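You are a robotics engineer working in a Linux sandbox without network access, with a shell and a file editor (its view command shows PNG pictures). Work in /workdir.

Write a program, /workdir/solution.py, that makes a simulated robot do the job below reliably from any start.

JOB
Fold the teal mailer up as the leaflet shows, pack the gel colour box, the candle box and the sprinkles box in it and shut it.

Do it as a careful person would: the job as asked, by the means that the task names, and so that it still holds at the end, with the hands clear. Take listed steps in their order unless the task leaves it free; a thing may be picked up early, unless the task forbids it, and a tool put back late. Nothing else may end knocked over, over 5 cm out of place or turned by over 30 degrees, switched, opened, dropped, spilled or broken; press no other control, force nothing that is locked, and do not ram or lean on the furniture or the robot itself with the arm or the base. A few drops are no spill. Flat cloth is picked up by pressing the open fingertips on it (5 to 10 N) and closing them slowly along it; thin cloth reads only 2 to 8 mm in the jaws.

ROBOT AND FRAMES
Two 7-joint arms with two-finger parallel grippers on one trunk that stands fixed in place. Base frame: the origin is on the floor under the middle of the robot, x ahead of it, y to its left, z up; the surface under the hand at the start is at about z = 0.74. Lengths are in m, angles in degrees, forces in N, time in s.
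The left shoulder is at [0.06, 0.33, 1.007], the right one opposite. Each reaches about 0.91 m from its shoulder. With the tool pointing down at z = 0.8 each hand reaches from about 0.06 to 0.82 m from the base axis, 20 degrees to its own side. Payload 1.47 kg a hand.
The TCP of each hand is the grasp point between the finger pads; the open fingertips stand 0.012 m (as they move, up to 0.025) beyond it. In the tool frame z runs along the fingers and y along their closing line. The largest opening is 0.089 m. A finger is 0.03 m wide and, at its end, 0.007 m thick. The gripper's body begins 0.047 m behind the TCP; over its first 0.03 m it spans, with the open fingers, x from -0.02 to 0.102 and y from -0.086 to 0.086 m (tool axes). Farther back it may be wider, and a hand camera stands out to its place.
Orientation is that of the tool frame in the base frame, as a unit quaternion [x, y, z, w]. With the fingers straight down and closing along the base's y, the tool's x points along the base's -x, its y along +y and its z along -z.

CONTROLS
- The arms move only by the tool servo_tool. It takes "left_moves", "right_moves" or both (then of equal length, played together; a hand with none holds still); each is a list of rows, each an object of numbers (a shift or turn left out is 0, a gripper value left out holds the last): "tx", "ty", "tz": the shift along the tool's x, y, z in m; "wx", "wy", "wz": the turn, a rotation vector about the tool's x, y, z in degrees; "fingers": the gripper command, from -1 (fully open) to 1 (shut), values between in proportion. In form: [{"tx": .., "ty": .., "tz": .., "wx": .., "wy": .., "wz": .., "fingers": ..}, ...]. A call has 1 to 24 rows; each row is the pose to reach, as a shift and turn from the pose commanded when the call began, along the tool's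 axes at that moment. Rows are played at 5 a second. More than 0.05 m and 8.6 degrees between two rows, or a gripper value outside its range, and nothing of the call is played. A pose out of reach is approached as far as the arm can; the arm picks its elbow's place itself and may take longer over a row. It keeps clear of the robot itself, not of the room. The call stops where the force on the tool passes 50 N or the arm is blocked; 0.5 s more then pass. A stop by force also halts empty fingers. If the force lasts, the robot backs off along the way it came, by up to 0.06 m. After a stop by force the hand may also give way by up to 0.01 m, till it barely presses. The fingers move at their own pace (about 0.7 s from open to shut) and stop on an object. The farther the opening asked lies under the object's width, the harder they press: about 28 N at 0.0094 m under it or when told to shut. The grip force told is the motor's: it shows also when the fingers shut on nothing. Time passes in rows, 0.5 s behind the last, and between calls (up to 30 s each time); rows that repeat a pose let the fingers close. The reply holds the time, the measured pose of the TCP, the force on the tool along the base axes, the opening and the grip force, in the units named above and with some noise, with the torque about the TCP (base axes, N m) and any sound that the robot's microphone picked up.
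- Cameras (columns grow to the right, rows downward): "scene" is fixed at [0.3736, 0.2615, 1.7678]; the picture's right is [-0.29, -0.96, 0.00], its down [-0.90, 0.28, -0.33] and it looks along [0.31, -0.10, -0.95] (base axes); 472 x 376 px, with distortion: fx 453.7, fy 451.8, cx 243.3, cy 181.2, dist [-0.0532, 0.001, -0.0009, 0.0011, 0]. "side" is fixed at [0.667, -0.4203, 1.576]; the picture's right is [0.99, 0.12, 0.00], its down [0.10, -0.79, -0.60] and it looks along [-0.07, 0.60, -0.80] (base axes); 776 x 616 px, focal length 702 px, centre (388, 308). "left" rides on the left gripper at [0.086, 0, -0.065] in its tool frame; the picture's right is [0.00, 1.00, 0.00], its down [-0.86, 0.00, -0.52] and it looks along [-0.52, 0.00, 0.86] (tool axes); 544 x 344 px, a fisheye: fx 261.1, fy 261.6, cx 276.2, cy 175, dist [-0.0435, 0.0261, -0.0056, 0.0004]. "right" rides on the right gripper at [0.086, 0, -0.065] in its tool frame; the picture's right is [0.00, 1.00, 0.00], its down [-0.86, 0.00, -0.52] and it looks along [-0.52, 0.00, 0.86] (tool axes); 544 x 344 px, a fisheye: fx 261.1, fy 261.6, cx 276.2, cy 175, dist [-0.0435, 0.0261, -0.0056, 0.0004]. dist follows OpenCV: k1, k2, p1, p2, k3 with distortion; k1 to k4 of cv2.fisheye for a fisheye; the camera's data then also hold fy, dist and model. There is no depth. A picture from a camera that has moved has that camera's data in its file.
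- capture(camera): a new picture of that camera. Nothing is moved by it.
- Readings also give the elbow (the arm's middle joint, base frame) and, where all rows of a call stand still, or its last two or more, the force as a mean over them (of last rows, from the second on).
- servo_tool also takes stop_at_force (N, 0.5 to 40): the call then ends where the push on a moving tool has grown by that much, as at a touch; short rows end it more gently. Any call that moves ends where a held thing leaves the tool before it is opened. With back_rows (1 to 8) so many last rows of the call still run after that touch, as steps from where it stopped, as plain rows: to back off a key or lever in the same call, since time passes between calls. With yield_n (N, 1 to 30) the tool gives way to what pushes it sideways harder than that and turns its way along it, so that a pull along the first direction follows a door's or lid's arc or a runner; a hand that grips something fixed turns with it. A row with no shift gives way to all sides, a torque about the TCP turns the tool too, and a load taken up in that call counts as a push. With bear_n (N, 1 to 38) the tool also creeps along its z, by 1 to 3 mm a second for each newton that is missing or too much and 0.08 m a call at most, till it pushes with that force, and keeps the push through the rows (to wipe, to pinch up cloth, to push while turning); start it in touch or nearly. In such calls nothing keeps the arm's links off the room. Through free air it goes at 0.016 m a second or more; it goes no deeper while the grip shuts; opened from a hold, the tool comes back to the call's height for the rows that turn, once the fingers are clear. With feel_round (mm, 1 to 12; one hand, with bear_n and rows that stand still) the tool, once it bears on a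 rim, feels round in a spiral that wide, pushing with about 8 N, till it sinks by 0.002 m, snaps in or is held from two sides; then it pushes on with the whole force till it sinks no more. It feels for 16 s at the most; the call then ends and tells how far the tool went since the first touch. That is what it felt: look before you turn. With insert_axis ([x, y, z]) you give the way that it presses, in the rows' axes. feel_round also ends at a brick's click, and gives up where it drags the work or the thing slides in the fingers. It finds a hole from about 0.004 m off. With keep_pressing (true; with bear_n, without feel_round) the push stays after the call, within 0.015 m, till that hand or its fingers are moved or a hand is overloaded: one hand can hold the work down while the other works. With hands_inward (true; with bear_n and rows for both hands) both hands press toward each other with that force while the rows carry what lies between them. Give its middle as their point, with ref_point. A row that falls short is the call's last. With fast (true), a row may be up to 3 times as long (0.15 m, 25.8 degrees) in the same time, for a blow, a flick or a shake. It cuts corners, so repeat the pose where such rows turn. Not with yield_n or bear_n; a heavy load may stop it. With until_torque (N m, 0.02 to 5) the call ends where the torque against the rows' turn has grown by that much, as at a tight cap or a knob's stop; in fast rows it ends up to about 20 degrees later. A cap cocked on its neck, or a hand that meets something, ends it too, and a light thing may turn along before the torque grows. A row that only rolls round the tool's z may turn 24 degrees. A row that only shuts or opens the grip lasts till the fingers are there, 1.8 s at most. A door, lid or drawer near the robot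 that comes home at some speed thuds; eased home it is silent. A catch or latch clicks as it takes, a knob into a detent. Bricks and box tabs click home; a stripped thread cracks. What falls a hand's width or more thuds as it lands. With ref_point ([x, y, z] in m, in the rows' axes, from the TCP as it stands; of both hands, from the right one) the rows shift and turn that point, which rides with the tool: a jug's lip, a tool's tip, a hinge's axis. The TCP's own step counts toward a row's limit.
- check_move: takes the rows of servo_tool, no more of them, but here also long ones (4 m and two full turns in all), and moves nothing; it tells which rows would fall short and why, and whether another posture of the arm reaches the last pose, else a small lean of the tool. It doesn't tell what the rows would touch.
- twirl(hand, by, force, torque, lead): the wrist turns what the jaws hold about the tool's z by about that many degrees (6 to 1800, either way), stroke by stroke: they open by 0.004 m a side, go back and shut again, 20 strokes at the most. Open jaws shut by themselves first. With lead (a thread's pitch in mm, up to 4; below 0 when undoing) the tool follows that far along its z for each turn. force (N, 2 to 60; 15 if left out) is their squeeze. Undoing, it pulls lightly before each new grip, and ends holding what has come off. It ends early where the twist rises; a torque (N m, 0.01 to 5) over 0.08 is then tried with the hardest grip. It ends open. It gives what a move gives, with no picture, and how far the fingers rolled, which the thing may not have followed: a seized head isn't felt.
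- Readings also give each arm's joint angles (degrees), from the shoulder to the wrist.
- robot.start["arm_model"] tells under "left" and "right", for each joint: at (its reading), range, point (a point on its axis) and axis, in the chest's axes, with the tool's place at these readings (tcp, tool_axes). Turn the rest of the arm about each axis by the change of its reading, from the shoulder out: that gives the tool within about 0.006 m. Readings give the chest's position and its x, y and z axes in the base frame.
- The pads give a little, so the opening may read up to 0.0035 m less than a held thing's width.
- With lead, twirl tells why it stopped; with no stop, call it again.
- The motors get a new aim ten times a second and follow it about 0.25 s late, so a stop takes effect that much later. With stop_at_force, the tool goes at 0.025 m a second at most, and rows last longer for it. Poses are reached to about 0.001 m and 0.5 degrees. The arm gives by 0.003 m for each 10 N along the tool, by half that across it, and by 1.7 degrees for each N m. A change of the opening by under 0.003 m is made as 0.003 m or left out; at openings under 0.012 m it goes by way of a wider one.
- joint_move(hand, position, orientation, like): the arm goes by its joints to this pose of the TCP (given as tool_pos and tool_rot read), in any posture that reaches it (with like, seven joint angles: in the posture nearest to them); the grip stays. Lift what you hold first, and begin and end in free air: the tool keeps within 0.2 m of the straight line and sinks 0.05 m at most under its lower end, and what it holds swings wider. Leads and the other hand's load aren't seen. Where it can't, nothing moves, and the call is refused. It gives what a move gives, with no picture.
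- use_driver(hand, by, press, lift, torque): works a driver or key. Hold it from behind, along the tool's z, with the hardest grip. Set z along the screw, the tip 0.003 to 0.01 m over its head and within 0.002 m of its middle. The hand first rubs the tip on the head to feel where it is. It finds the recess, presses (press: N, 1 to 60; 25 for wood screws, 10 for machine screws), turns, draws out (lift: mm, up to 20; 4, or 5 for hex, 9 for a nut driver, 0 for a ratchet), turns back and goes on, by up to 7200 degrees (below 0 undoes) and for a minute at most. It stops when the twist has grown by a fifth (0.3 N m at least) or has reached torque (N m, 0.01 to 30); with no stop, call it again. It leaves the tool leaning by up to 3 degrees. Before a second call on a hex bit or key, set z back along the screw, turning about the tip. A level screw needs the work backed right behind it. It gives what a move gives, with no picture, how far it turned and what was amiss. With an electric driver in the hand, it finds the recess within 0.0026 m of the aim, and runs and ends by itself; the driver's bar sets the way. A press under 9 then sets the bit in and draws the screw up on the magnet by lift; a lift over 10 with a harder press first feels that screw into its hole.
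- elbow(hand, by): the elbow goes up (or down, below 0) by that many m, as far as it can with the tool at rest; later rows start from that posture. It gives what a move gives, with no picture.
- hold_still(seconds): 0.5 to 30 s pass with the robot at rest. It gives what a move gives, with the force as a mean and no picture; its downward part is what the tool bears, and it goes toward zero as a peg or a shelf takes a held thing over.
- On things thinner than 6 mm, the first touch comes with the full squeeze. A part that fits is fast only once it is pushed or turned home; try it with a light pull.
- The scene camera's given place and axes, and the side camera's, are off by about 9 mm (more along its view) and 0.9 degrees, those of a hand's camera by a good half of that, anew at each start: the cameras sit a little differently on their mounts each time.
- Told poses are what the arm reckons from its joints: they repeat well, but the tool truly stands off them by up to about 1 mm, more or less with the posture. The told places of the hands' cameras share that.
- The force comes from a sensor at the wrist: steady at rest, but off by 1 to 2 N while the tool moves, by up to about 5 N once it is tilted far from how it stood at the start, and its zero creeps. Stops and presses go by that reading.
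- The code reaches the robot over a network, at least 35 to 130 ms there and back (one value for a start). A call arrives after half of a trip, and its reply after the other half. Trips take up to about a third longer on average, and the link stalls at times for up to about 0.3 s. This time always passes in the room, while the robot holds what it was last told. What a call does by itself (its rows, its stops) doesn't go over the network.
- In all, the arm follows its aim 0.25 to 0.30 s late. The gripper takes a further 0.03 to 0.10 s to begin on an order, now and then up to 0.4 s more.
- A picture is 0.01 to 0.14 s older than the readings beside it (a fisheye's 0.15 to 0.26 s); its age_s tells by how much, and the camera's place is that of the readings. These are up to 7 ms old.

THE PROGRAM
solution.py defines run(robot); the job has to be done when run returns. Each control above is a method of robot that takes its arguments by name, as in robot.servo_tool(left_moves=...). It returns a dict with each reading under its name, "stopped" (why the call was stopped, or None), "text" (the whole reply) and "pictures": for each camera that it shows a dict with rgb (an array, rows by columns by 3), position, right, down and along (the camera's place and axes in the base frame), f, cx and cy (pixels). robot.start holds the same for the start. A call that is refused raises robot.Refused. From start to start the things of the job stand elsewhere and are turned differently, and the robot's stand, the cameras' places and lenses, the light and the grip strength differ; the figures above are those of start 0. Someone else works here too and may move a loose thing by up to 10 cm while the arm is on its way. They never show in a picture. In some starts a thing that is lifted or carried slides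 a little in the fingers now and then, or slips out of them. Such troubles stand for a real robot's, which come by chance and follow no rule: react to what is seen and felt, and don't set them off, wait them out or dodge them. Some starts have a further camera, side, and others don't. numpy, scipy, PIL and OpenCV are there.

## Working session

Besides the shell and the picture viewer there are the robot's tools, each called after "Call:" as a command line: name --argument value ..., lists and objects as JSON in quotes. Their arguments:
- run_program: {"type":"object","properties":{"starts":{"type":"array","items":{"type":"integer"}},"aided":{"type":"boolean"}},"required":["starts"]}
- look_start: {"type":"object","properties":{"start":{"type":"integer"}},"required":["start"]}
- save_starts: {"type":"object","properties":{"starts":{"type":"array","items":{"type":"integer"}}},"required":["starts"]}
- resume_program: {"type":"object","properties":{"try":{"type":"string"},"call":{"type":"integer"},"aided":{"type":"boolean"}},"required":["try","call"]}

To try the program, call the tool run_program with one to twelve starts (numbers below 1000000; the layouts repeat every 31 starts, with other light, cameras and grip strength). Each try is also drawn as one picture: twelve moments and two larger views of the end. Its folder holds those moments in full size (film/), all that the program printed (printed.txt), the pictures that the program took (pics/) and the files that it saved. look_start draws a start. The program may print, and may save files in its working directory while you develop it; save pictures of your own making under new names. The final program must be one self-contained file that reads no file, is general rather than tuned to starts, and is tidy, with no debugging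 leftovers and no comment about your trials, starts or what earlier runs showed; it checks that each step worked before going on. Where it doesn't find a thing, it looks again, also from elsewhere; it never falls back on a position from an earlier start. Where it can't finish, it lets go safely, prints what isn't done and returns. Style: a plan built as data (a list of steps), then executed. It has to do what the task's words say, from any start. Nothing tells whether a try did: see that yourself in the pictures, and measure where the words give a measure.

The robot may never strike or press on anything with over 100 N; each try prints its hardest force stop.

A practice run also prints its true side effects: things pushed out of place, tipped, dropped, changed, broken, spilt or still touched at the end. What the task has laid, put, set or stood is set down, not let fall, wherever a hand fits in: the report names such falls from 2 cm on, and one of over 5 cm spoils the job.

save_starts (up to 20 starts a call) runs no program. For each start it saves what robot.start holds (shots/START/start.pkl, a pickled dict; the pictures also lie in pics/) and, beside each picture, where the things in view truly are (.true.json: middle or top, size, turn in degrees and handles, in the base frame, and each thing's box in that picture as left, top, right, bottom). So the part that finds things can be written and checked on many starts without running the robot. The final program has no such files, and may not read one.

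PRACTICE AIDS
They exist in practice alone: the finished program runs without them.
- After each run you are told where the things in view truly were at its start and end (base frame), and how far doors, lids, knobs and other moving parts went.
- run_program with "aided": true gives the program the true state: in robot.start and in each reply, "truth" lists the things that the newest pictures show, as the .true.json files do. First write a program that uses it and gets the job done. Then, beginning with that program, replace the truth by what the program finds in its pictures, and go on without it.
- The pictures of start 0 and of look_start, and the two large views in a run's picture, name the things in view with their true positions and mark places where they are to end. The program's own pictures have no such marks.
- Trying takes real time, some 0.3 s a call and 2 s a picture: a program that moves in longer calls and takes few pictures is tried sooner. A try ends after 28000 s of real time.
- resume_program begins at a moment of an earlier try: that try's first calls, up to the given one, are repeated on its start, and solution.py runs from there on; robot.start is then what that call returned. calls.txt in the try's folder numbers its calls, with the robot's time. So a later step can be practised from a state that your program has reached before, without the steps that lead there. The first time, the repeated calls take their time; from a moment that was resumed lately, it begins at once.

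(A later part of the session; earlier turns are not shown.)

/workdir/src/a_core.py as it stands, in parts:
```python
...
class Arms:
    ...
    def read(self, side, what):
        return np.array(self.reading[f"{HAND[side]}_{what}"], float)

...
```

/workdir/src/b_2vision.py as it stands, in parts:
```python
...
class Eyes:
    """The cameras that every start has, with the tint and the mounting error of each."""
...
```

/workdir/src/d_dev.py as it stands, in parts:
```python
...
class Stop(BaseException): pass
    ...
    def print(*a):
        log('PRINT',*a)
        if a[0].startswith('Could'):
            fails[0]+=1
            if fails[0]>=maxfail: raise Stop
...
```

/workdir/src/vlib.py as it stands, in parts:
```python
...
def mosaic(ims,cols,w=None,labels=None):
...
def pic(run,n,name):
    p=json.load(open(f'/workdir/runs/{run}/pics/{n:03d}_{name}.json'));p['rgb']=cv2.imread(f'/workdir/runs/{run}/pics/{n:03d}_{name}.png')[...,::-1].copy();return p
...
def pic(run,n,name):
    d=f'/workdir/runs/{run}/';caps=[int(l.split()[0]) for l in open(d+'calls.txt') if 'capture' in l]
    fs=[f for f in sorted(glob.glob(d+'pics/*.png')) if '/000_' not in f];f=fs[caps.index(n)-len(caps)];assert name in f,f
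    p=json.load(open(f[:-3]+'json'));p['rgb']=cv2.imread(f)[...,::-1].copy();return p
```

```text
truly, at the end (base frame, m): teal mailer middle [0.48, 0.131, 0.741], turned -90.0 degrees; gel colour box middle [0.475, 0.19, 0.752], turned -1.0 degrees; teal mailer inside top [0.484, 0.131, 0.743], turned -90.0 degrees; candle box middle [0.478, 0.071, 0.752], turned -2.0 degrees; sprinkles box middle [0.48, 0.128, 0.753], turned 0.0 degrees; teal mailer left wall top middle [0.48, 0.236, 0.81], turned to 88.7 degrees (shut 90.0, open 0.0); teal mailer left outer wall middle [0.48, 0.24, 0.776], turned to 89.6 degrees (shut 90.0, open 0.0); teal mailer left inner wall middle [0.48, 0.232, 0.776], turned to 90.7 degrees (shut 90.0, open 0.0); teal mailer left lid wing middle [0.48, 0.228, 0.782], turned to 89.1 degrees (shut 90.0, open 0.0); teal mailer left back ear middle [0.516, 0.236, 0.774], turned to 89.6 degrees (shut 90.0, open 0.0); teal mailer left front ear middle [0.443, 0.236, 0.775], turned to 89.6 degrees (shut 90.0, open 0.0); teal mailer lid middle [0.48, 0.131, 0.807], turned to 90.8 degrees (shut 90.0, open 0.0); teal mailer back wall middle [0.546, 0.131, 0.776], turned to 91.1 degrees (shut 90.0, open 0.0); teal mailer tuck flap middle [0.416, 0.131, 0.774], turned to 88.8 degrees (shut 90.0, open 0.0); teal mailer front wall middle [0.413, 0.131, 0.775], turned to 89.2 degrees (shut 90.0, open 0.0); teal mailer right wall top middle [0.48, 0.026, 0.81], turned to 77.8 degrees (shut 90.0, open 0.0)
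truly, parts that move: teal mailer front wall turns from 90 (shut) to 0 (open) degrees: 0 at the start, 0 to 135 on the way, 89.2 at the end; teal mailer left outer wall turns from 90 (shut) to 0 (open) degrees: 0 at the start, 0 to 90.5 on the way, 89.6 at the end; teal mailer left front ear turns from 90 (shut) to 0 (open) degrees: -0 at the start, -1.6 to 157 on the way, 89.6 at the end; teal mailer back wall turns from 90 (shut) to 0 (open) degrees: -0 at the start, -1.7 to 126.5 on the way, 91.1 at the end; teal mailer left wall top turns from 90 (shut) to 0 (open) degrees: 0 at the start, -1.6 to 90.5 on the way, 88.7 at the end; teal mailer left back ear turns from 90 (shut) to 0 (open) degrees: 0 at the start, -2.9 to 158.1 on the way, 89.6 at the end; teal mailer right outer wall turns from 90 (shut) to 0 (open) degrees: 0 at the start, -0.5 to 90.5 on the way, 89.7 at the end; teal mailer right front ear turns from 90 (shut) to 0 (open) degrees: -0 at the start, -1.6 to 157.8 on the way, 89.6 at the end
The mailer is folded, packed and shut.

start 1003: the program ran to its end; ended at 320 s after 181 calls; force stops 1, the hardest at 50 N; side effects: none; picture: runs/053_start1003/film.png
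truly, at the start (base frame, m): teal mailer middle [0.522, 0.248, 0.741], turned -61.0 degrees; gel colour box middle [0.476, -0.267, 0.757], turned -175.0 degrees; teal mailer inside top [0.525, 0.25, 0.743], turned -61.0 degrees; candle box middle [0.466, -0.083, 0.757], turned -174.0 degrees; sprinkles box middle [0.471, -0.175, 0.758], turned 179.0 degrees; teal mailer front wall middle [0.434, 0.2, 0.741], turned to 0.0 degrees (shut 90.0, open 0.0); black slate board middle [0.471, -0.175, 0.744], turned -177.0 degrees; teal mailer left front ear middle [0.37, 0.318, 0.741], turned to -0.0 degrees (shut 90.0, open 0.0); teal mailer right front ear middle [0.5, 0.082, 0.741], turned to -0.0 degrees (shut 90.0, open 0.0); teal mailer left outer wall middle [0.453, 0.373, 0.741], turned to 0.0 degrees (shut 90.0, open 0.0); teal mailer right outer wall middle [0.591, 0.124, 0.741], turned to 0.0 degrees (shut 90.0, open 0.0); teal mailer back wall middle [0.61, 0.297, 0.741], turned to -0.0 degrees (shut 90.0, open 0.0); teal mailer left wall top middle [0.435, 0.406, 0.741], turned to 0.0 degrees (shut 90.0, open 0.0); teal mailer right wall top middle [0.609, 0.091, 0.741], turned to 0.0 degrees (shut 90.0, open 0.0); teal mailer left back ear middle [0.543, 0.414, 0.741], turned to 0.0 degrees (shut 90.0, open 0.0); teal mailer right back ear middle [0.674, 0.178, 0.741], turned to 0.0 degrees (shut 90.0, open 0.0)
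truly, at the end (base frame, m): teal mailer middle [0.46, 0.255, 0.741], turned -98.0 degrees; gel colour box middle [0.476, -0.267, 0.757], turned -175.0 degrees; teal mailer inside top [0.464, 0.254, 0.743], turned -98.0 degrees; candle box middle [0.466, -0.083, 0.757], turned -174.0 degrees; sprinkles box middle [0.471, -0.175, 0.758], turned 179.0 degrees; teal mailer right front ear middle [0.397, 0.159, 0.782], turned to 91.0 degrees (shut 90.0, open 0.0); teal mailer right back ear middle [0.505, 0.142, 0.786], turned to 90.0 degrees (shut 90.0, open 0.0); teal mailer right inner wall middle [0.429, 0.045, 0.76], turned to 29.3 degrees (shut 90.0, open 0.0); teal mailer right lid wing middle [0.588, 0.112, 0.848], turned to -0.1 degrees (shut 90.0, open 0.0); teal mailer right wall top middle [0.434, 0.077, 0.742], turned to 2.6 degrees (shut 90.0, open 0.0); teal mailer right outer wall middle [0.439, 0.114, 0.742], turned to 0.1 degrees (shut 90.0, open 0.0); teal mailer left inner wall middle [0.491, 0.467, 0.753], turned to 19.7 degrees (shut 90.0, open 0.0); teal mailer left wall top middle [0.486, 0.433, 0.742], turned to 0.5 degrees (shut 90.0, open 0.0); teal mailer front wall middle [0.384, 0.266, 0.774], turned to 71.5 degrees (shut 90.0, open 0.0); teal mailer lid middle [0.606, 0.233, 0.847], turned to -4.2 degrees (shut 90.0, open 0.0); teal mailer left front ear middle [0.427, 0.366, 0.782], turned to 88.2 degrees (shut 90.0, open 0.0)
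truly, parts that move: teal mailer front wall turns from 90 (shut) to 0 (open) degrees: 0 at the start, 0 to 136.7 on the way, 71.5 at the end; teal mailer left front ear turns from 90 (shut) to 0 (open) degrees: -0 at the start, -4.4 to 154.5 on the way, 88.2 at the end; teal mailer right front ear turns from 90 (shut) to 0 (open) degrees: -0 at the start, -4.4 to 160 on the way, 91 at the end; teal mailer left outer wall turns from 90 (shut) to 0 (open) degrees: 0 at the start, 0 to 7.4 on the way, 0 at the end; teal mailer right outer wall turns from 90 (shut) to 0 (open) degrees: 0 at the start, -0.4 to 1 on the way, 0.1 at the end; teal mailer back wall turns from 90 (shut) to 0 (open) degrees: -0 at the start, -1.6 to 118.4 on the way, 54.6 at the end; teal mailer left wall top turns from 90 (shut) to 0 (open) degrees: 0 at the start, -2.8 to 13.8 on the way, 0.5 at the end; teal mailer right wall top turns from 90 (shut) to 0 (open) degrees: 0 at the start, 0 to 16.5 on the way, 2.6 at the end
Could not lock the right side wall: a pose is out of reach
Could not lock the right side wall: a pose is out of reach
Could not lock the right side wall: a pose is out of reach
Not done: lock the right side wall; lock the left side wall; set the tray in place; pack the gel colour box; pack the candle box; pack the sprinkles box; fold the flap and the right wing; fold the left wing; shut the lid

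start 1004: the program ran to its end; ended at 656 s after 416 calls; force stops 0; side effects: none; picture: runs/053_start1004/film.png
truly, at the start (base frame, m): teal mailer middle [0.564, 0.179, 0.741], turned -17.0 degrees; gel colour box middle [0.65, -0.137, 0.757], turned -68.0 degrees; teal mailer inside top [0.565, 0.183, 0.743], turned -17.0 degrees; candle box middle [0.477, -0.201, 0.757], turned -67.0 degrees; sprinkles box middle [0.563, -0.169, 0.758], turned -74.0 degrees; black slate board middle [0.563, -0.169, 0.744], turned -70.0 degrees; teal mailer left front ear middle [0.406, 0.122, 0.741], turned to -0.0 degrees (shut 90.0, open 0.0); teal mailer left outer wall middle [0.428, 0.22, 0.741], turned to 0.0 degrees (shut 90.0, open 0.0); teal mailer left wall top middle [0.392, 0.23, 0.741], turned to 0.0 degrees (shut 90.0, open 0.0); teal mailer front wall middle [0.535, 0.083, 0.741], turned to 0.0 degrees (shut 90.0, open 0.0); teal mailer left inner wall middle [0.357, 0.241, 0.741], turned to 0.0 degrees (shut 90.0, open 0.0); teal mailer left back ear middle [0.463, 0.312, 0.741], turned to 0.0 degrees (shut 90.0, open 0.0); teal mailer right front ear middle [0.665, 0.045, 0.741], turned to -0.0 degrees (shut 90.0, open 0.0); teal mailer back wall middle [0.593, 0.275, 0.741], turned to -0.0 degrees (shut 90.0, open 0.0); teal mailer right outer wall middle [0.701, 0.138, 0.741], turned to 0.0 degrees (shut 90.0, open 0.0); teal mailer left lid wing middle [0.504, 0.406, 0.741], turned to 0.0 degrees (shut 90.0, open 0.0)
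truly, at the end (base frame, m): teal mailer middle [0.479, 0.133, 0.741], turned -91.0 degrees; gel colour box middle [0.481, 0.196, 0.752], turned -2.0 degrees; teal mailer inside top [0.483, 0.133, 0.743], turned -91.0 degrees; candle box middle [0.48, 0.071, 0.752], turned 0.0 degrees; sprinkles box middle [0.478, 0.132, 0.753], turned -2.0 degrees; teal mailer left wall top middle [0.481, 0.238, 0.81], turned to 85.7 degrees (shut 90.0, open 0.0); teal mailer left outer wall middle [0.481, 0.241, 0.776], turned to 89.6 degrees (shut 90.0, open 0.0); teal mailer left inner wall middle [0.481, 0.234, 0.777], turned to 93.7 degrees (shut 90.0, open 0.0); teal mailer left lid wing middle [0.481, 0.23, 0.782], turned to 89.1 degrees (shut 90.0, open 0.0); teal mailer left back ear middle [0.517, 0.237, 0.774], turned to 89.6 degrees (shut 90.0, open 0.0); teal mailer left front ear middle [0.444, 0.239, 0.775], turned to 89.6 degrees (shut 90.0, open 0.0); teal mailer lid middle [0.479, 0.133, 0.807], turned to 90.8 degrees (shut 90.0, open 0.0); teal mailer back wall middle [0.545, 0.132, 0.776], turned to 91.1 degrees (shut 90.0, open 0.0); teal mailer tuck flap middle [0.415, 0.134, 0.775], turned to 88.9 degrees (shut 90.0, open 0.0); teal mailer front wall middle [0.412, 0.134, 0.775], turned to 89.2 degrees (shut 90.0, open 0.0); teal mailer right wall top middle [0.477, 0.028, 0.81], turned to 82.4 degrees (shut 90.0, open 0.0)
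truly, parts that move: teal mailer left front ear turns from 90 (shut) to 0 (open) degrees: -0 at the start, -1.7 to 155.9 on the way, 89.6 at the end; teal mailer left outer wall turns from 90 (shut) to 0 (open) degrees: 0 at the start, 0 to 90.4 on the way, 89.6 at the end; teal mailer left wall top turns from 90 (shut) to 0 (open) degrees: 0 at the start, -2.4 to 87.1 on the way, 85.7 at the end; teal mailer front wall turns from 90 (shut) to 0 (open) degrees: 0 at the start, 0 to 135.2 on the way, 89.2 at the end; teal mailer left inner wall turns from 90 (shut) to 0 (open) degrees: 0 at the start, 0 to 133.4 on the way, 93.7 at the end; teal mailer left back ear turns from 90 (shut) to 0 (open) degrees: 0 at the start, 0 to 159.9 on the way, 89.6 at the end; teal mailer right front ear turns from 90 (shut) to 0 (open) degrees: -0 at the start, -1.7 to 159.9 on the way, 89.6 at the end; teal mailer back wall turns from 90 (shut) to 0 (open) degrees: -0 at the start, -1.6 to 125.6 on the way, 91.1 at the end
The mailer is folded, packed and shut.

start 1005: the program ran to its end; ended at 710 s after 442 calls; force stops 0; side effects: none; picture: runs/053_start1005/film.png
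truly, at the start (base frame, m): teal mailer middle [0.536, 0.194, 0.741], turned -71.0 degrees; gel colour box middle [0.496, -0.279, 0.757], turned 129.0 degrees; teal mailer inside top [0.54, 0.195, 0.743], turned -71.0 degrees; candle box middle [0.644, -0.169, 0.757], turned 130.0 degrees; sprinkles box middle [0.57, -0.224, 0.758], turned 123.0 degrees; teal mailer front wall middle [0.442, 0.161, 0.741], turned to 0.0 degrees (shut 90.0, open 0.0); teal mailer left front ear middle [0.398, 0.289, 0.741], turned to -0.0 degrees (shut 90.0, open 0.0); teal mailer right front ear middle [0.487, 0.034, 0.741], turned to -0.0 degrees (shut 90.0, open 0.0); teal mailer left outer wall middle [0.489, 0.328, 0.741], turned to 0.0 degrees (shut 90.0, open 0.0); teal mailer right outer wall middle [0.583, 0.059, 0.741], turned to 0.0 degrees (shut 90.0, open 0.0); teal mailer left wall top middle [0.477, 0.364, 0.741], turned to 0.0 degrees (shut 90.0, open 0.0); teal mailer back wall middle [0.631, 0.227, 0.741], turned to -0.0 degrees (shut 90.0, open 0.0); teal mailer left inner wall middle [0.465, 0.398, 0.741], turned to 0.0 degrees (shut 90.0, open 0.0); teal mailer right wall top middle [0.596, 0.024, 0.741], turned to 0.0 degrees (shut 90.0, open 0.0); teal mailer left back ear middle [0.586, 0.354, 0.741], turned to 0.0 degrees (shut 90.0, open 0.0); black slate board middle [0.57, -0.224, 0.744], turned 127.0 degrees
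truly, at the end (base frame, m): teal mailer middle [0.482, 0.13, 0.741], turned -90.0 degrees; gel colour box middle [0.483, 0.188, 0.752], turned -180.0 degrees; teal mailer inside top [0.486, 0.13, 0.743], turned -90.0 degrees; candle box middle [0.48, 0.065, 0.752], turned -180.0 degrees; sprinkles box middle [0.48, 0.126, 0.753], turned -180.0 degrees; teal mailer left wall top middle [0.482, 0.235, 0.81], turned to 88.0 degrees (shut 90.0, open 0.0); teal mailer left outer wall middle [0.482, 0.238, 0.776], turned to 89.6 degrees (shut 90.0, open 0.0); teal mailer left inner wall middle [0.482, 0.231, 0.776], turned to 91.4 degrees (shut 90.0, open 0.0); teal mailer left lid wing middle [0.482, 0.226, 0.782], turned to 91.4 degrees (shut 90.0, open 0.0); teal mailer left front ear middle [0.445, 0.235, 0.775], turned to 89.6 degrees (shut 90.0, open 0.0); teal mailer left back ear middle [0.518, 0.235, 0.774], turned to 89.6 degrees (shut 90.0, open 0.0); teal mailer lid middle [0.482, 0.13, 0.807], turned to 90.8 degrees (shut 90.0, open 0.0); teal mailer tuck flap middle [0.418, 0.13, 0.774], turned to 88.8 degrees (shut 90.0, open 0.0); teal mailer back wall middle [0.547, 0.13, 0.776], turned to 91.1 degrees (shut 90.0, open 0.0); teal mailer front wall middle [0.415, 0.13, 0.775], turned to 89.2 degrees (shut 90.0, open 0.0); teal mailer right wall top middle [0.481, 0.025, 0.81], turned to 82.8 degrees (shut 90.0, open 0.0)
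truly, parts that move: teal mailer front wall turns from 90 (shut) to 0 (open) degrees: 0 at the start, 0 to 134.8 on the way, 89.2 at the end; teal mailer left front ear turns from 90 (shut) to 0 (open) degrees: -0 at the start, -1.1 to 154.8 on the way, 89.6 at the end; teal mailer right front ear turns from 90 (shut) to 0 (open) degrees: -0 at the start, -1.1 to 160.9 on the way, 89.6 at the end; teal mailer left outer wall turns from 90 (shut) to 0 (open) degrees: 0 at the start, 0 to 90.4 on the way, 89.6 at the end; teal mailer right outer wall turns from 90 (shut) to 0 (open) degrees: 0 at the start, -0.5 to 90.4 on the way, 89.6 at the end; teal mailer left wall top turns from 90 (shut) to 0 (open) degrees: 0 at the start, -1.8 to 89.8 on the way, 88 at the end; teal mailer back wall turns from 90 (shut) to 0 (open) degrees: -0 at the start, -1.6 to 125.5 on the way, 91.1 at the end; teal mailer left inner wall turns from 90 (shut) to 0 (open) degrees: 0 at the start, 0 to 134.2 on the way, 91.4 at the end
Could not pack the sprinkles box: stopped in row 5 (right hand): the held thing left the tool; the commanded pose is now the measured one
The mailer is folded, packed and shut.

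start 1006: the program ran to its end; ended at 651 s after 386 calls; force stops 1, the hardest at 50 N; side effects: none; picture: runs/053_start1006/film.png
truly, at the start (base frame, m): teal mailer middle [0.506, 0.13, 0.741], turned -87.0 degrees; gel colour box middle [0.45, -0.386, 0.757], turned 148.0 degrees; teal mailer inside top [0.51, 0.13, 0.743], turned -87.0 degrees; candle box middle [0.552, -0.233, 0.757], turned 149.0 degrees; sprinkles box middle [0.501, -0.31, 0.758], turned 142.0 degrees; teal mailer front wall middle [0.406, 0.124, 0.741], turned to 0.0 degrees (shut 90.0, open 0.0); teal mailer right front ear middle [0.415, -0.011, 0.741], turned to -0.0 degrees (shut 90.0, open 0.0); teal mailer right outer wall middle [0.515, -0.012, 0.741], turned to 0.0 degrees (shut 90.0, open 0.0); black slate board middle [0.501, -0.31, 0.744], turned 146.0 degrees; teal mailer right wall top middle [0.517, -0.049, 0.741], turned to 0.0 degrees (shut 90.0, open 0.0); teal mailer right inner wall middle [0.519, -0.086, 0.741], turned to 0.0 degrees (shut 90.0, open 0.0); teal mailer back wall middle [0.607, 0.136, 0.741], turned to -0.0 degrees (shut 90.0, open 0.0); teal mailer right back ear middle [0.613, 0.001, 0.741], turned to 0.0 degrees (shut 90.0, open 0.0); teal mailer left front ear middle [0.399, 0.259, 0.741], turned to -0.0 degrees (shut 90.0, open 0.0); teal mailer left outer wall middle [0.498, 0.272, 0.741], turned to 0.0 degrees (shut 90.0, open 0.0); teal mailer left wall top middle [0.495, 0.31, 0.741], turned to 0.0 degrees (shut 90.0, open 0.0)
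truly, at the end (base frame, m): teal mailer middle [0.533, 0.211, 0.741], turned -102.0 degrees; gel colour box middle [0.45, -0.386, 0.757], turned 148.0 degrees; teal mailer inside top [0.537, 0.211, 0.743], turned -102.0 degrees; candle box middle [0.552, -0.233, 0.757], turned 149.0 degrees; sprinkles box middle [0.501, -0.31, 0.758], turned 142.0 degrees; teal mailer left lid wing middle [0.641, 0.314, 0.874], turned to 0.0 degrees (shut 90.0, open 0.0); teal mailer right lid wing middle [0.589, 0.074, 0.874], turned to -1.0 degrees (shut 90.0, open 0.0); teal mailer left inner wall middle [0.578, 0.421, 0.754], turned to 19.0 degrees (shut 90.0, open 0.0); tea towel middle [0.685, 0.547, 0.762], its own corners [[0.803, 0.567, 0.741], [0.676, 0.621, 0.741], [0.618, 0.48, 0.741], [0.644, 0.436, 0.741]], 22% lying open; teal mailer right wall top middle [0.511, 0.108, 0.809], turned to 92.5 degrees (shut 90.0, open 0.0); teal mailer left wall top middle [0.571, 0.387, 0.742], turned to 2.5 degrees (shut 90.0, open 0.0); teal mailer right outer wall middle [0.51, 0.105, 0.776], turned to 89.6 degrees (shut 90.0, open 0.0); teal mailer left front ear middle [0.519, 0.322, 0.774], turned to 89.0 degrees (shut 90.0, open 0.0); teal mailer right front ear middle [0.475, 0.116, 0.774], turned to 89.6 degrees (shut 90.0, open 0.0); teal mailer left outer wall middle [0.563, 0.351, 0.741], turned to 0.0 degrees (shut 90.0, open 0.0); teal mailer right inner wall middle [0.511, 0.112, 0.776], turned to 86.9 degrees (shut 90.0, open 0.0)
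truly, parts that move: teal mailer front wall turns from 90 (shut) to 0 (open) degrees: 0 at the start, 0 to 134.7 on the way, 89.9 at the end; teal mailer right front ear turns from 90 (shut) to 0 (open) degrees: -0 at the start, -1.1 to 158.8 on the way, 89.6 at the end; teal mailer right outer wall turns from 90 (shut) to 0 (open) degrees: 0 at the start, -0.5 to 90.4 on the way, 89.6 at the end; teal mailer right wall top turns from 90 (shut) to 0 (open) degrees: 0 at the start, 0 to 93.6 on the way, 92.5 at the end; teal mailer right inner wall turns from 90 (shut) to 0 (open) degrees: 0 at the start, 0 to 132.1 on the way, 86.9 at the end; teal mailer back wall turns from 90 (shut) to 0 (open) degrees: -0 at the start, -1.6 to 127.4 on the way, 88.7 at the end; teal mailer right back ear turns from 90 (shut) to 0 (open) degrees: 0 at the start, 0 to 160.1 on the way, 89.6 at the end; teal mailer left front ear turns from 90 (shut) to 0 (open) degrees: -0 at the start, -1.1 to 156.4 on the way, 89 at the end
Could not lock the right side wall: stopped in row 9 (right hand): the held thing left the tool; the commanded pose is now the measured one
Could not lock the right side wall: the tabs did not click
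Could not lock the right side wall: the tabs did not click
Not done: lock the right side wall; lock the left side wall; set the tray in place; pack the gel colour box; pack the candle box; pack the sprinkles box; fold the flap and the right wing; fold the left wing; shut the lid

start 1007: the program ran to its end; ended at 736 s after 469 calls; force stops 0; side effects: none; picture: runs/053_start1007/film.png
truly, at the start (base frame, m): teal mailer middle [0.56, 0.254, 0.741], turned -84.0 degrees; gel colour box middle [0.509, -0.162, 0.757], turned 85.0 degrees; teal mailer inside top [0.564, 0.254, 0.743], turned -84.0 degrees; candle box middle [0.691, -0.184, 0.757], turned 86.0 degrees; sprinkles box middle [0.6, -0.173, 0.758], turned 79.0 degrees; teal mailer front wall middle [0.46, 0.244, 0.741], turned to 0.0 degrees (shut 90.0, open 0.0); teal mailer right front ear middle [0.475, 0.109, 0.741], turned to -0.0 degrees (shut 90.0, open 0.0); teal mailer right outer wall middle [0.575, 0.112, 0.741], turned to 0.0 degrees (shut 90.0, open 0.0); teal mailer right wall top middle [0.578, 0.075, 0.741], turned to 0.0 degrees (shut 90.0, open 0.0); teal mailer left front ear middle [0.447, 0.378, 0.741], turned to -0.0 degrees (shut 90.0, open 0.0); teal mailer right inner wall middle [0.582, 0.038, 0.741], turned to 0.0 degrees (shut 90.0, open 0.0); black slate board middle [0.6, -0.173, 0.744], turned 83.0 degrees; teal mailer back wall middle [0.66, 0.264, 0.741], turned to -0.0 degrees (shut 90.0, open 0.0); teal mailer right back ear middle [0.673, 0.13, 0.741], turned to 0.0 degrees (shut 90.0, open 0.0); teal mailer left outer wall middle [0.545, 0.396, 0.741], turned to 0.0 degrees (shut 90.0, open 0.0); teal mailer left wall top middle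 [0.541, 0.433, 0.741], turned to 0.0 degrees (shut 90.0, open 0.0)
truly, at the end (base frame, m): teal mailer middle [0.481, 0.133, 0.741], turned -91.0 degrees; gel colour box middle [0.482, 0.194, 0.752], turned 180.0 degrees; teal mailer inside top [0.485, 0.133, 0.743], turned -91.0 degrees; candle box middle [0.474, 0.071, 0.752], turned 178.0 degrees; sprinkles box middle [0.475, 0.133, 0.753], turned 178.0 degrees; teal mailer left wall top middle [0.482, 0.238, 0.81], turned to 87.1 degrees (shut 90.0, open 0.0); teal mailer left outer wall middle [0.482, 0.242, 0.776], turned to 89.6 degrees (shut 90.0, open 0.0); teal mailer left inner wall middle [0.482, 0.234, 0.776], turned to 92.3 degrees (shut 90.0, open 0.0); teal mailer left lid wing middle [0.482, 0.23, 0.782], turned to 89.1 degrees (shut 90.0, open 0.0); teal mailer left back ear middle [0.518, 0.238, 0.774], turned to 89.6 degrees (shut 90.0, open 0.0); teal mailer left front ear middle [0.445, 0.239, 0.775], turned to 89.6 degrees (shut 90.0, open 0.0); teal mailer lid middle [0.481, 0.133, 0.807], turned to 90.9 degrees (shut 90.0, open 0.0); teal mailer back wall middle [0.547, 0.132, 0.776], turned to 91.1 degrees (shut 90.0, open 0.0); teal mailer tuck flap middle [0.417, 0.134, 0.774], turned to 88.8 degrees (shut 90.0, open 0.0); teal mailer front wall middle [0.414, 0.134, 0.775], turned to 89.2 degrees (shut 90.0, open 0.0); teal mailer right wall top middle [0.48, 0.028, 0.81], turned to 77.7 degrees (shut 90.0, open 0.0)
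truly, parts that move: teal mailer front wall turns from 90 (shut) to 0 (open) degrees: 0 at the start, 0 to 134.4 on the way, 89.2 at the end; teal mailer right front ear turns from 90 (shut) to 0 (open) degrees: -0 at the start, -0.5 to 157.6 on the way, 89.6 at the end; teal mailer right outer wall turns from 90 (shut) to 0 (open) degrees: 0 at the start, -1 to 90.4 on the way, 89.7 at the end; teal mailer right wall top turns from 90 (shut) to 0 (open) degrees: 0 at the start, -0.1 to 81.3 on the way, 77.7 at the end; teal mailer left front ear turns from 90 (shut) to 0 (open) degrees: -0 at the start, -0.4 to 155.9 on the way, 89.6 at the end; teal mailer right inner wall turns from 90 (shut) to 0 (open) degrees: 0 at the start, -0.1 to 130 on the way, 101.5 at the end; teal mailer back wall turns from 90 (shut) to 0 (open) degrees: -0 at the start, -1.6 to 130.3 on the way, 91.1 at the end; teal mailer right back ear turns from 90 (shut) to 0 (open) degrees: 0 at the start, 0 to 158.8 on the way, 89.6 at the end
Could not raise the back wall: the fold ('wall', 1) stands at only 0 degrees
The mailer is folded, packed and shut.

start 1008: the program ran to its end; ended at 662 s after 419 calls; force stops 0; side effects: none; picture: runs/053_start1008/film.png
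truly, at the start (base frame, m): teal mailer middle [0.564, 0.217, 0.741], turned -91.0 degrees; gel colour box middle [0.631, -0.132, 0.757], turned -65.0 degrees; teal mailer inside top [0.568, 0.217, 0.743], turned -91.0 degrees; candle box middle [0.463, -0.205, 0.757], turned -64.0 degrees; sprinkles box middle [0.547, -0.169, 0.758], turned -71.0 degrees; teal mailer front wall middle [0.464, 0.219, 0.741], turned to 0.0 degrees (shut 90.0, open 0.0); black slate board middle [0.547, -0.169, 0.744], turned -67.0 degrees; teal mailer right front ear middle [0.463, 0.084, 0.741], turned to -0.0 degrees (shut 90.0, open 0.0); teal mailer left front ear middle [0.467, 0.353, 0.741], turned to -0.0 degrees (shut 90.0, open 0.0); teal mailer right outer wall middle [0.562, 0.074, 0.741], turned to 0.0 degrees (shut 90.0, open 0.0); teal mailer left outer wall middle [0.567, 0.359, 0.741], turned to 0.0 degrees (shut 90.0, open 0.0); teal mailer back wall middle [0.665, 0.215, 0.741], turned to -0.0 degrees (shut 90.0, open 0.0); teal mailer right wall top middle [0.561, 0.037, 0.741], turned to 0.0 degrees (shut 90.0, open 0.0); teal mailer right inner wall middle [0.561, 0.0, 0.741], turned to 0.0 degrees (shut 90.0, open 0.0); teal mailer left wall top middle [0.567, 0.397, 0.741], turned to 0.0 degrees (shut 90.0, open 0.0); teal mailer right back ear middle [0.661, 0.08, 0.741], turned to 0.0 degrees (shut 90.0, open 0.0)
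truly, at the end (base frame, m): teal mailer middle [0.48, 0.142, 0.741], turned -90.0 degrees; teal mailer inside top [0.484, 0.142, 0.743], turned -90.0 degrees; candle box middle [0.478, 0.081, 0.752], turned 0.0 degrees; sprinkles box middle [0.477, 0.142, 0.753], turned -2.0 degrees; teal mailer left wall top middle [0.48, 0.247, 0.81], turned to 87.1 degrees (shut 90.0, open 0.0); teal mailer left outer wall middle [0.48, 0.251, 0.776], turned to 89.6 degrees (shut 90.0, open 0.0); teal mailer left inner wall middle [0.48, 0.243, 0.776], turned to 92.3 degrees (shut 90.0, open 0.0); teal mailer left lid wing middle [0.48, 0.239, 0.782], turned to 89.1 degrees (shut 90.0, open 0.0); teal mailer left back ear middle [0.516, 0.247, 0.774], turned to 89.6 degrees (shut 90.0, open 0.0); teal mailer left front ear middle [0.443, 0.247, 0.775], turned to 89.6 degrees (shut 90.0, open 0.0); teal mailer lid middle [0.48, 0.142, 0.807], turned to 90.8 degrees (shut 90.0, open 0.0); teal mailer back wall middle [0.545, 0.142, 0.776], turned to 91.1 degrees (shut 90.0, open 0.0); teal mailer tuck flap middle [0.416, 0.142, 0.774], turned to 88.8 degrees (shut 90.0, open 0.0); teal mailer front wall middle [0.413, 0.142, 0.775], turned to 89.2 degrees (shut 90.0, open 0.0); black slate board middle [0.547, -0.169, 0.744], turned -67.0 degrees; teal mailer right wall top middle [0.479, 0.037, 0.81], turned to 82.2 degrees (shut 90.0, open 0.0)
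truly, parts that move: teal mailer front wall turns from 90 (shut) to 0 (open) degrees: 0 at the start, 0 to 135.7 on the way, 89.2 at the end; teal mailer right front ear turns from 90 (shut) to 0 (open) degrees: -0 at the start, -2.6 to 160 on the way, 89.6 at the end; teal mailer left front ear turns from 90 (shut) to 0 (open) degrees: -0 at the start, -2.6 to 156 on the way, 89.6 at the end; teal mailer right outer wall turns from 90 (shut) to 0 (open) degrees: 0 at the start, -0.5 to 90.4 on the way, 89.6 at the end; teal mailer left outer wall turns from 90 (shut) to 0 (open) degrees: 0 at the start, 0 to 90.4 on the way, 89.6 at the end; teal mailer back wall turns from 90 (shut) to 0 (open) degrees: -0 at the start, -1.6 to 126.5 on the way, 91.1 at the end; teal mailer right wall top turns from 90 (shut) to 0 (open) degrees: 0 at the start, 0 to 85.7 on the way, 82.2 at the end; teal mailer right inner wall turns from 90 (shut) to 0 (open) degrees: 0 at the start, 0 to 135.1 on the way, 97.1 at the end
The mailer is folded, packed and shut.

start 1009: the program ran to its end; ended at 684 s after 412 calls; force stops 0; side effects: none; picture: runs/053_start1009/film.png
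truly, at the start (base frame, m): teal mailer middle [0.484, 0.205, 0.741], turned -61.0 degrees; gel colour box middle [0.526, -0.273, 0.757], turned -125.0 degrees; teal mailer inside top [0.487, 0.207, 0.743], turned -61.0 degrees; candle box middle [0.38, -0.161, 0.757], turned -124.0 degrees; sprinkles box middle [0.453, -0.217, 0.758], turned -131.0 degrees; teal mailer front wall middle [0.396, 0.156, 0.741], turned to 0.0 degrees (shut 90.0, open 0.0); black slate board middle [0.453, -0.217, 0.744], turned -127.0 degrees; teal mailer right front ear middle [0.463, 0.039, 0.741], turned to -0.0 degrees (shut 90.0, open 0.0); teal mailer right outer wall middle [0.553, 0.08, 0.741], turned to 0.0 degrees (shut 90.0, open 0.0); teal mailer left front ear middle [0.331, 0.274, 0.741], turned to -0.0 degrees (shut 90.0, open 0.0); teal mailer back wall middle [0.572, 0.254, 0.741], turned to -0.0 degrees (shut 90.0, open 0.0); teal mailer left outer wall middle [0.414, 0.329, 0.741], turned to 0.0 degrees (shut 90.0, open 0.0); teal mailer right wall top middle [0.571, 0.048, 0.741], turned to 0.0 degrees (shut 90.0, open 0.0); teal mailer left wall top middle [0.396, 0.362, 0.741], turned to 0.0 degrees (shut 90.0, open 0.0); teal mailer right back ear middle [0.636, 0.135, 0.741], turned to 0.0 degrees (shut 90.0, open 0.0); teal mailer right inner wall middle [0.589, 0.015, 0.741], turned to 0.0 degrees (shut 90.0, open 0.0)
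truly, at the end (base frame, m): teal mailer middle [0.479, 0.13, 0.741], turned -89.0 degrees; gel colour box middle [0.478, 0.189, 0.752], turned 0.0 degrees; teal mailer inside top [0.483, 0.13, 0.743], turned -89.0 degrees; candle box middle [0.482, 0.067, 0.752], turned 0.0 degrees; sprinkles box middle [0.48, 0.127, 0.753], turned 1.0 degrees; teal mailer left wall top middle [0.478, 0.235, 0.81], turned to 88.4 degrees (shut 90.0, open 0.0); teal mailer left outer wall middle [0.478, 0.239, 0.776], turned to 89.6 degrees (shut 90.0, open 0.0); teal mailer left inner wall middle [0.478, 0.231, 0.776], turned to 91.0 degrees (shut 90.0, open 0.0); teal mailer left lid wing middle [0.478, 0.227, 0.782], turned to 90.5 degrees (shut 90.0, open 0.0); teal mailer left front ear middle [0.441, 0.235, 0.775], turned to 89.6 degrees (shut 90.0, open 0.0); teal mailer left back ear middle [0.513, 0.236, 0.774], turned to 89.6 degrees (shut 90.0, open 0.0); teal mailer lid middle [0.479, 0.13, 0.807], turned to 90.8 degrees (shut 90.0, open 0.0); black slate board middle [0.453, -0.217, 0.744], turned -127.0 degrees; teal mailer tuck flap middle [0.415, 0.129, 0.774], turned to 88.8 degrees (shut 90.0, open 0.0); teal mailer back wall middle [0.545, 0.131, 0.776], turned to 91.1 degrees (shut 90.0, open 0.0); teal mailer front wall middle [0.412, 0.129, 0.775], turned to 89.2 degrees (shut 90.0, open 0.0)
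truly, parts that move: teal mailer front wall turns from 90 (shut) to 0 (open) degrees: 0 at the start, 0 to 135.2 on the way, 89.2 at the end; teal mailer right front ear turns from 90 (shut) to 0 (open) degrees: -0 at the start, -1.8 to 160.7 on the way, 89.6 at the end; teal mailer right outer wall turns from 90 (shut) to 0 (open) degrees: 0 at the start, -0.5 to 90.4 on the way, 89.6 at the end; teal mailer left front ear turns from 90 (shut) to 0 (open) degrees: -0 at the start, -1.8 to 156 on the way, 89.6 at the end; teal mailer back wall turns from 90 (shut) to 0 (open) degrees: -0 at the start, -1.5 to 127.1 on the way, 91.1 at the end; teal mailer left outer wall turns from 90 (shut) to 0 (open) degrees: 0 at the start, 0 to 90.4 on the way, 89.6 at the end; teal mailer right wall top turns from 90 (shut) to 0 (open) degrees: 0 at the start, 0 to 85.7 on the way, 82.2 at the end; teal mailer left wall top turns from 90 (shut) to 0 (open) degrees: 0 at the start, -2 to 90.2 on the way, 88.4 at the end
The mailer is folded, packed and shut.

start 1010: the program ran to its end; ended at 686 s after 445 calls; force stops 0; side effects: none; picture: runs/053_start1010/film.png
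truly, at the start (base frame, m): teal mailer middle [0.449, 0.196, 0.741], turned -127.0 degrees; gel colour box middle [0.325, -0.154, 0.757], turned 88.0 degrees; teal mailer inside top [0.452, 0.194, 0.743], turned -127.0 degrees; candle box middle [0.509, -0.166, 0.757], turned 89.0 degrees; sprinkles box middle [0.417, -0.16, 0.758], turned 82.0 degrees; teal mailer front wall middle [0.369, 0.257, 0.741], turned to 0.0 degrees (shut 90.0, open 0.0); teal mailer back wall middle [0.529, 0.135, 0.741], turned to -0.0 degrees (shut 90.0, open 0.0); teal mailer right outer wall middle [0.363, 0.083, 0.741], turned to 0.0 degrees (shut 90.0, open 0.0); black slate board middle [0.417, -0.16, 0.744], turned 86.0 degrees; teal mailer right front ear middle [0.288, 0.149, 0.741], turned to -0.0 degrees (shut 90.0, open 0.0); teal mailer right wall top middle [0.34, 0.053, 0.741], turned to 0.0 degrees (shut 90.0, open 0.0); teal mailer left outer wall middle [0.535, 0.31, 0.741], turned to 0.0 degrees (shut 90.0, open 0.0); teal mailer right back ear middle [0.446, 0.029, 0.741], turned to 0.0 degrees (shut 90.0, open 0.0); teal mailer left front ear middle [0.452, 0.364, 0.741], turned to -0.0 degrees (shut 90.0, open 0.0); teal mailer left back ear middle [0.61, 0.244, 0.741], turned to 0.0 degrees (shut 90.0, open 0.0); teal mailer right inner wall middle [0.318, 0.024, 0.741], turned to 0.0 degrees (shut 90.0, open 0.0)
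truly, at the end (base frame, m): teal mailer middle [0.482, 0.131, 0.741], turned -91.0 degrees; gel colour box middle [0.477, 0.192, 0.752], turned 179.0 degrees; teal mailer inside top [0.486, 0.131, 0.743], turned -91.0 degrees; candle box middle [0.478, 0.066, 0.752], turned 179.0 degrees; sprinkles box middle [0.479, 0.129, 0.753], turned 179.0 degrees; teal mailer left wall top middle [0.484, 0.237, 0.81], turned to 84.0 degrees (shut 90.0, open 0.0); teal mailer left outer wall middle [0.484, 0.24, 0.776], turned to 89.6 degrees (shut 90.0, open 0.0); teal mailer left inner wall middle [0.484, 0.233, 0.777], turned to 95.4 degrees (shut 90.0, open 0.0); teal mailer left lid wing middle [0.484, 0.229, 0.782], turned to 89.1 degrees (shut 90.0, open 0.0); teal mailer left back ear middle [0.52, 0.236, 0.774], turned to 89.6 degrees (shut 90.0, open 0.0); teal mailer left front ear middle [0.447, 0.237, 0.775], turned to 89.6 degrees (shut 90.0, open 0.0); teal mailer lid middle [0.482, 0.131, 0.807], turned to 90.8 degrees (shut 90.0, open 0.0); black slate board middle [0.417, -0.16, 0.744], turned 86.0 degrees; teal mailer back wall middle [0.548, 0.13, 0.776], turned to 91.1 degrees (shut 90.0, open 0.0); teal mailer tuck flap middle [0.418, 0.133, 0.775], turned to 88.9 degrees (shut 90.0, open 0.0); teal mailer front wall middle [0.415, 0.133, 0.775], turned to 89.2 degrees (shut 90.0, open 0.0)
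truly, parts that move: teal mailer front wall turns from 90 (shut) to 0 (open) degrees: 0 at the start, 0 to 135.2 on the way, 89.2 at the end; teal mailer back wall turns from 90 (shut) to 0 (open) degrees: -0 at the start, -1.5 to 127.7 on the way, 91.1 at the end; teal mailer right outer wall turns from 90 (shut) to 0 (open) degrees: 0 at the start, -0.3 to 90.4 on the way, 89.7 at the end; teal mailer right front ear turns from 90 (shut) to 0 (open) degrees: -0 at the start, -1.8 to 159.4 on the way, 89.6 at the end; teal mailer right wall top turns from 90 (shut) to 0 (open) degrees: 0 at the start, 0 to 86 on the way, 81.6 at the end; teal mailer left outer wall turns from 90 (shut) to 0 (open) degrees: 0 at the start, 0 to 90.4 on the way, 89.6 at the end; teal mailer right back ear turns from 90 (shut) to 0 (open) degrees: 0 at the start, -3.5 to 157.9 on the way, 89.6 at the end; teal mailer left front ear turns from 90 (shut) to 0 (open) degrees: -0 at the start, -1.8 to 156.6 on the way, 89.6 at the end
Could not pack the sprinkles box: stopped in row 5 (right hand): the held thing left the tool; the commanded pose is now the measured one
The mailer is folded, packed and shut.

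start 1011: the program ran to its end; ended at 654 s after 414 calls; force stops 0; side effects: none; picture: runs/053_start1011/film.png
truly, at the start (base frame, m): teal mailer middle [0.575, 0.068, 0.741], turned 22.0 degrees; gel colour box middle [0.417, -0.253, 0.757], turned 79.0 degrees; teal mailer inside top [0.573, 0.072, 0.743], turned 22.0 degrees; candle box middle [0.597, -0.293, 0.757], turned 80.0 degrees; sprinkles box middle [0.507, -0.273, 0.758], turned 73.0 degrees; teal mailer left wall top middle [0.407, 0.002, 0.741], turned to 0.0 degrees (shut 90.0, open 0.0); teal mailer left inner wall middle [0.373, -0.012, 0.741], turned to 0.0 degrees (shut 90.0, open 0.0); teal mailer left outer wall middle [0.442, 0.016, 0.741], turned to 0.0 degrees (shut 90.0, open 0.0); teal mailer left back ear middle [0.412, 0.111, 0.741], turned to 0.0 degrees (shut 90.0, open 0.0); black slate board middle [0.507, -0.273, 0.744], turned 77.0 degrees; teal mailer left front ear middle [0.486, -0.074, 0.741], turned to -0.0 degrees (shut 90.0, open 0.0); teal mailer left lid wing middle [0.387, 0.209, 0.741], turned to 0.0 degrees (shut 90.0, open 0.0); teal mailer back wall middle [0.537, 0.162, 0.741], turned to -0.0 degrees (shut 90.0, open 0.0); teal mailer front wall middle [0.611, -0.025, 0.741], turned to 0.0 degrees (shut 90.0, open 0.0); teal mailer lid middle [0.501, 0.253, 0.741], turned to 0.0 degrees (shut 90.0, open 0.0)
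truly, at the end (base frame, m): teal mailer middle [0.477, 0.132, 0.741], turned -89.0 degrees; gel colour box middle [0.474, 0.195, 0.752], turned -180.0 degrees; teal mailer inside top [0.481, 0.132, 0.743], turned -89.0 degrees; candle box middle [0.478, 0.068, 0.752], turned -179.0 degrees; sprinkles box middle [0.476, 0.13, 0.753], turned -179.0 degrees; teal mailer left wall top middle [0.475, 0.237, 0.81], turned to 88.0 degrees (shut 90.0, open 0.0); teal mailer left outer wall middle [0.475, 0.24, 0.776], turned to 89.6 degrees (shut 90.0, open 0.0); teal mailer left inner wall middle [0.475, 0.233, 0.776], turned to 91.4 degrees (shut 90.0, open 0.0); teal mailer left lid wing middle [0.475, 0.229, 0.782], turned to 89.1 degrees (shut 90.0, open 0.0); teal mailer left front ear middle [0.438, 0.236, 0.775], turned to 89.6 degrees (shut 90.0, open 0.0); teal mailer left back ear middle [0.511, 0.237, 0.774], turned to 89.6 degrees (shut 90.0, open 0.0); teal mailer lid middle [0.477, 0.132, 0.807], turned to 90.9 degrees (shut 90.0, open 0.0); teal mailer tuck flap middle [0.413, 0.131, 0.774], turned to 88.8 degrees (shut 90.0, open 0.0); teal mailer front wall middle [0.41, 0.131, 0.775], turned to 89.2 degrees (shut 90.0, open 0.0); teal mailer back wall middle [0.542, 0.133, 0.776], turned to 91.1 degrees (shut 90.0, open 0.0); teal mailer right wall top middle [0.478, 0.026, 0.81], turned to 82.4 degrees (shut 90.0, open 0.0)
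truly, parts that move: teal mailer left wall top turns from 90 (shut) to 0 (open) degrees: 0 at the start, -2.4 to 89.7 on the way, 88 at the end; teal mailer left inner wall turns from 90 (shut) to 0 (open) degrees: 0 at the start, 0 to 134 on the way, 91.4 at the end; teal mailer left outer wall turns from 90 (shut) to 0 (open) degrees: 0 at the start, 0 to 90.4 on the way, 89.6 at the end; teal mailer left back ear turns from 90 (shut) to 0 (open) degrees: 0 at the start, 0 to 156.9 on the way, 89.6 at the end; teal mailer left front ear turns from 90 (shut) to 0 (open) degrees: -0 at the start, -3.3 to 156.6 on the way, 89.6 at the end; teal mailer left lid wing turns from 90 (shut) to 0 (open) degrees: 0 at the start, 0 to 147.8 on the way, 89.1 at the end; teal mailer back wall turns from 90 (shut) to 0 (open) degrees: -0 at the start, -1.6 to 126.2 on the way, 91.1 at the end; teal mailer front wall turns from 90 (shut) to 0 (open) degrees: 0 at the start, 0 to 136.2 on the way, 89.2 at the end
The mailer is folded, packed and shut.
```

```bash
cd /workdir/runs; ls 053_start1000 053_start1000/film; sed -n 125,175p 053_start1000/calls.txt | cut -c1-150
```

```text
053_start1000:
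calls.txt
film
film.png
pics
printed.txt
solution.py

053_start1000/film:
00_0s.png
01_18s.png
02_52s.png
03_64s.png
04_88s.png
05_141s.png
06_196s.png
07_240s.png
08_280s.png
09_310s.png
10_411s.png
11_436s.png
125 237.1 s hold_still
126 239.3 s servo_tool
127 239.7 s capture
128 239.8 s capture
129 239.9 s capture
130 242.2 s servo_tool
131 245.0 s servo_tool
132 248.6 s hold_still
133 250.7 s servo_tool
134 251.1 s capture
135 251.2 s capture
136 251.3 s capture
137 253.5 s servo_tool
138 255.3 s servo_tool
139 255.7 s capture
140 255.8 s capture
141 255.9 s capture
142 257.2 s servo_tool
143 258.4 s servo_tool
144 260.0 s servo_tool
145 260.8 s servo_tool
146 263.4 s servo_tool
147 264.7 s servo_tool
148 265.1 s capture
149 265.2 s capture
150 265.3 s capture
151 269.6 s servo_tool
152 272.4 s servo_tool
153 273.7 s servo_tool
154 276.7 s servo_tool
155 279.9 s joint_move
156 281.5 s servo_tool
157 281.9 s capture
158 282.0 s capture
159 282.1 s capture
160 283.9 s servo_tool
161 285.5 s servo_tool
162 286.5 s servo_tool
163 288.5 s servo_tool
164 290.7 s joint_move
165 293.5 s servo_tool
166 295.1 s servo_tool
167 296.3 s servo_tool
168 297.5 s servo_tool
169 297.9 s capture
170 298.0 s capture
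171 298.1 s capture
172 299.9 s servo_tool
173 302.4 s servo_tool
174 303.8 s servo_tool
175 305.2 s servo_tool
```

View /workdir/runs/053_start1000/film.png

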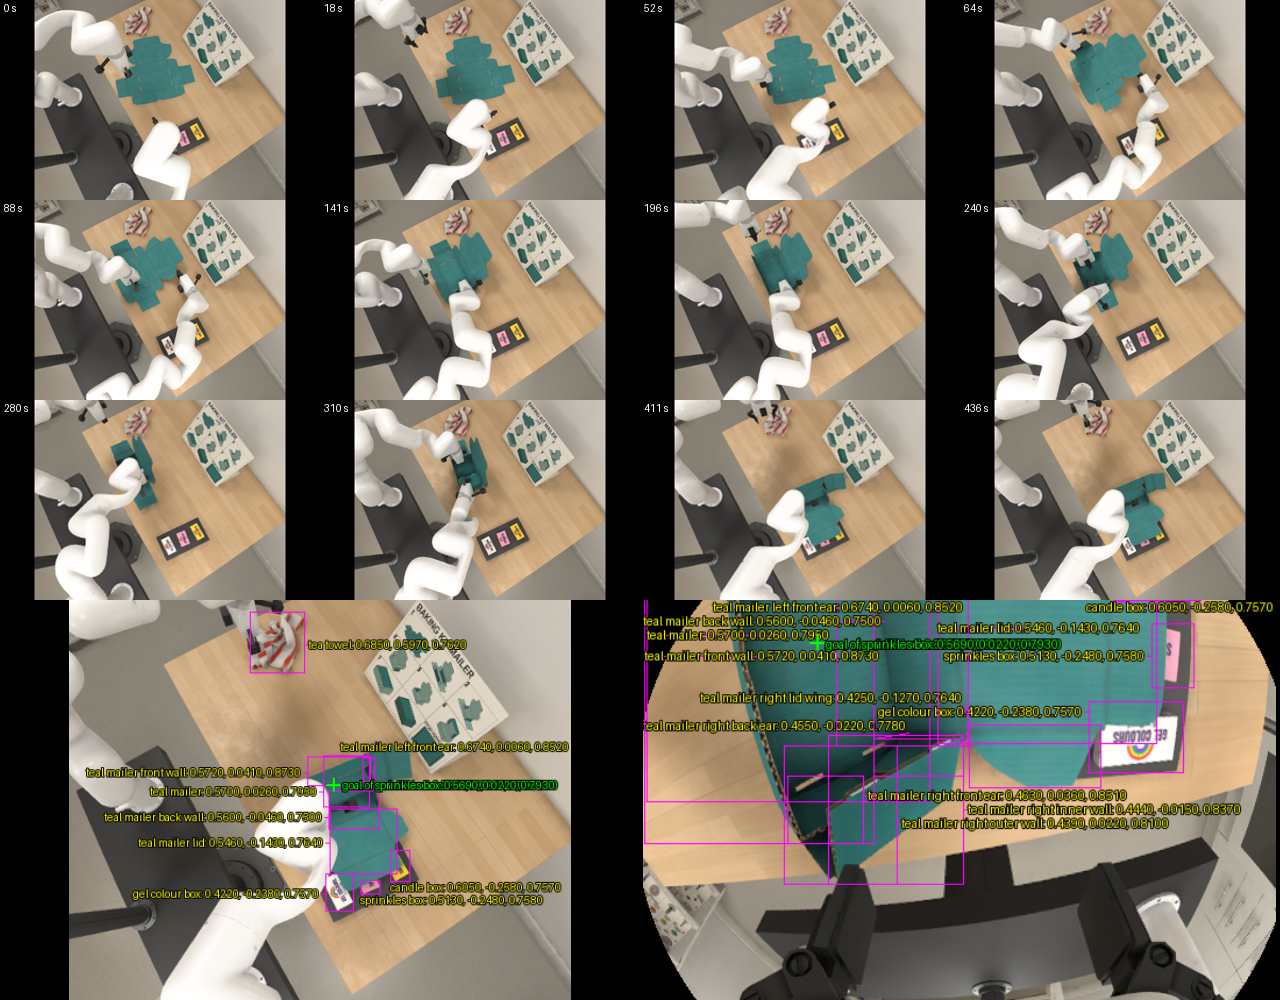

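```bash
cd /workdir/src; ./mk "0,6,maxfail=2"; python3 - <<'E'
exec(open('vlib.py').read())
ims=[];lab=[]
for run,ns in (('053_start1000',(148,157,169,178)),):
    caps=[int(l.split()[0]) for l in open(f'/workdir/runs/{run}/calls.txt') if 'capture' in l];print(caps[-24:])
    for n in ns:
        for i,c in enumerate(Eyes.CAMERAS): ims.append(pic(run,n+i,c)['rgb']);lab.append(f'{run[-4:]} {n+i}')
mosaic(ims,3,440,lab)
E
```

```text
[134, 135, 136, 139, 140, 141, 148, 149, 150, 157, 158, 159, 169, 170, 171, 178, 179, 180, 231, 232, 233, 248, 249, 250]
```

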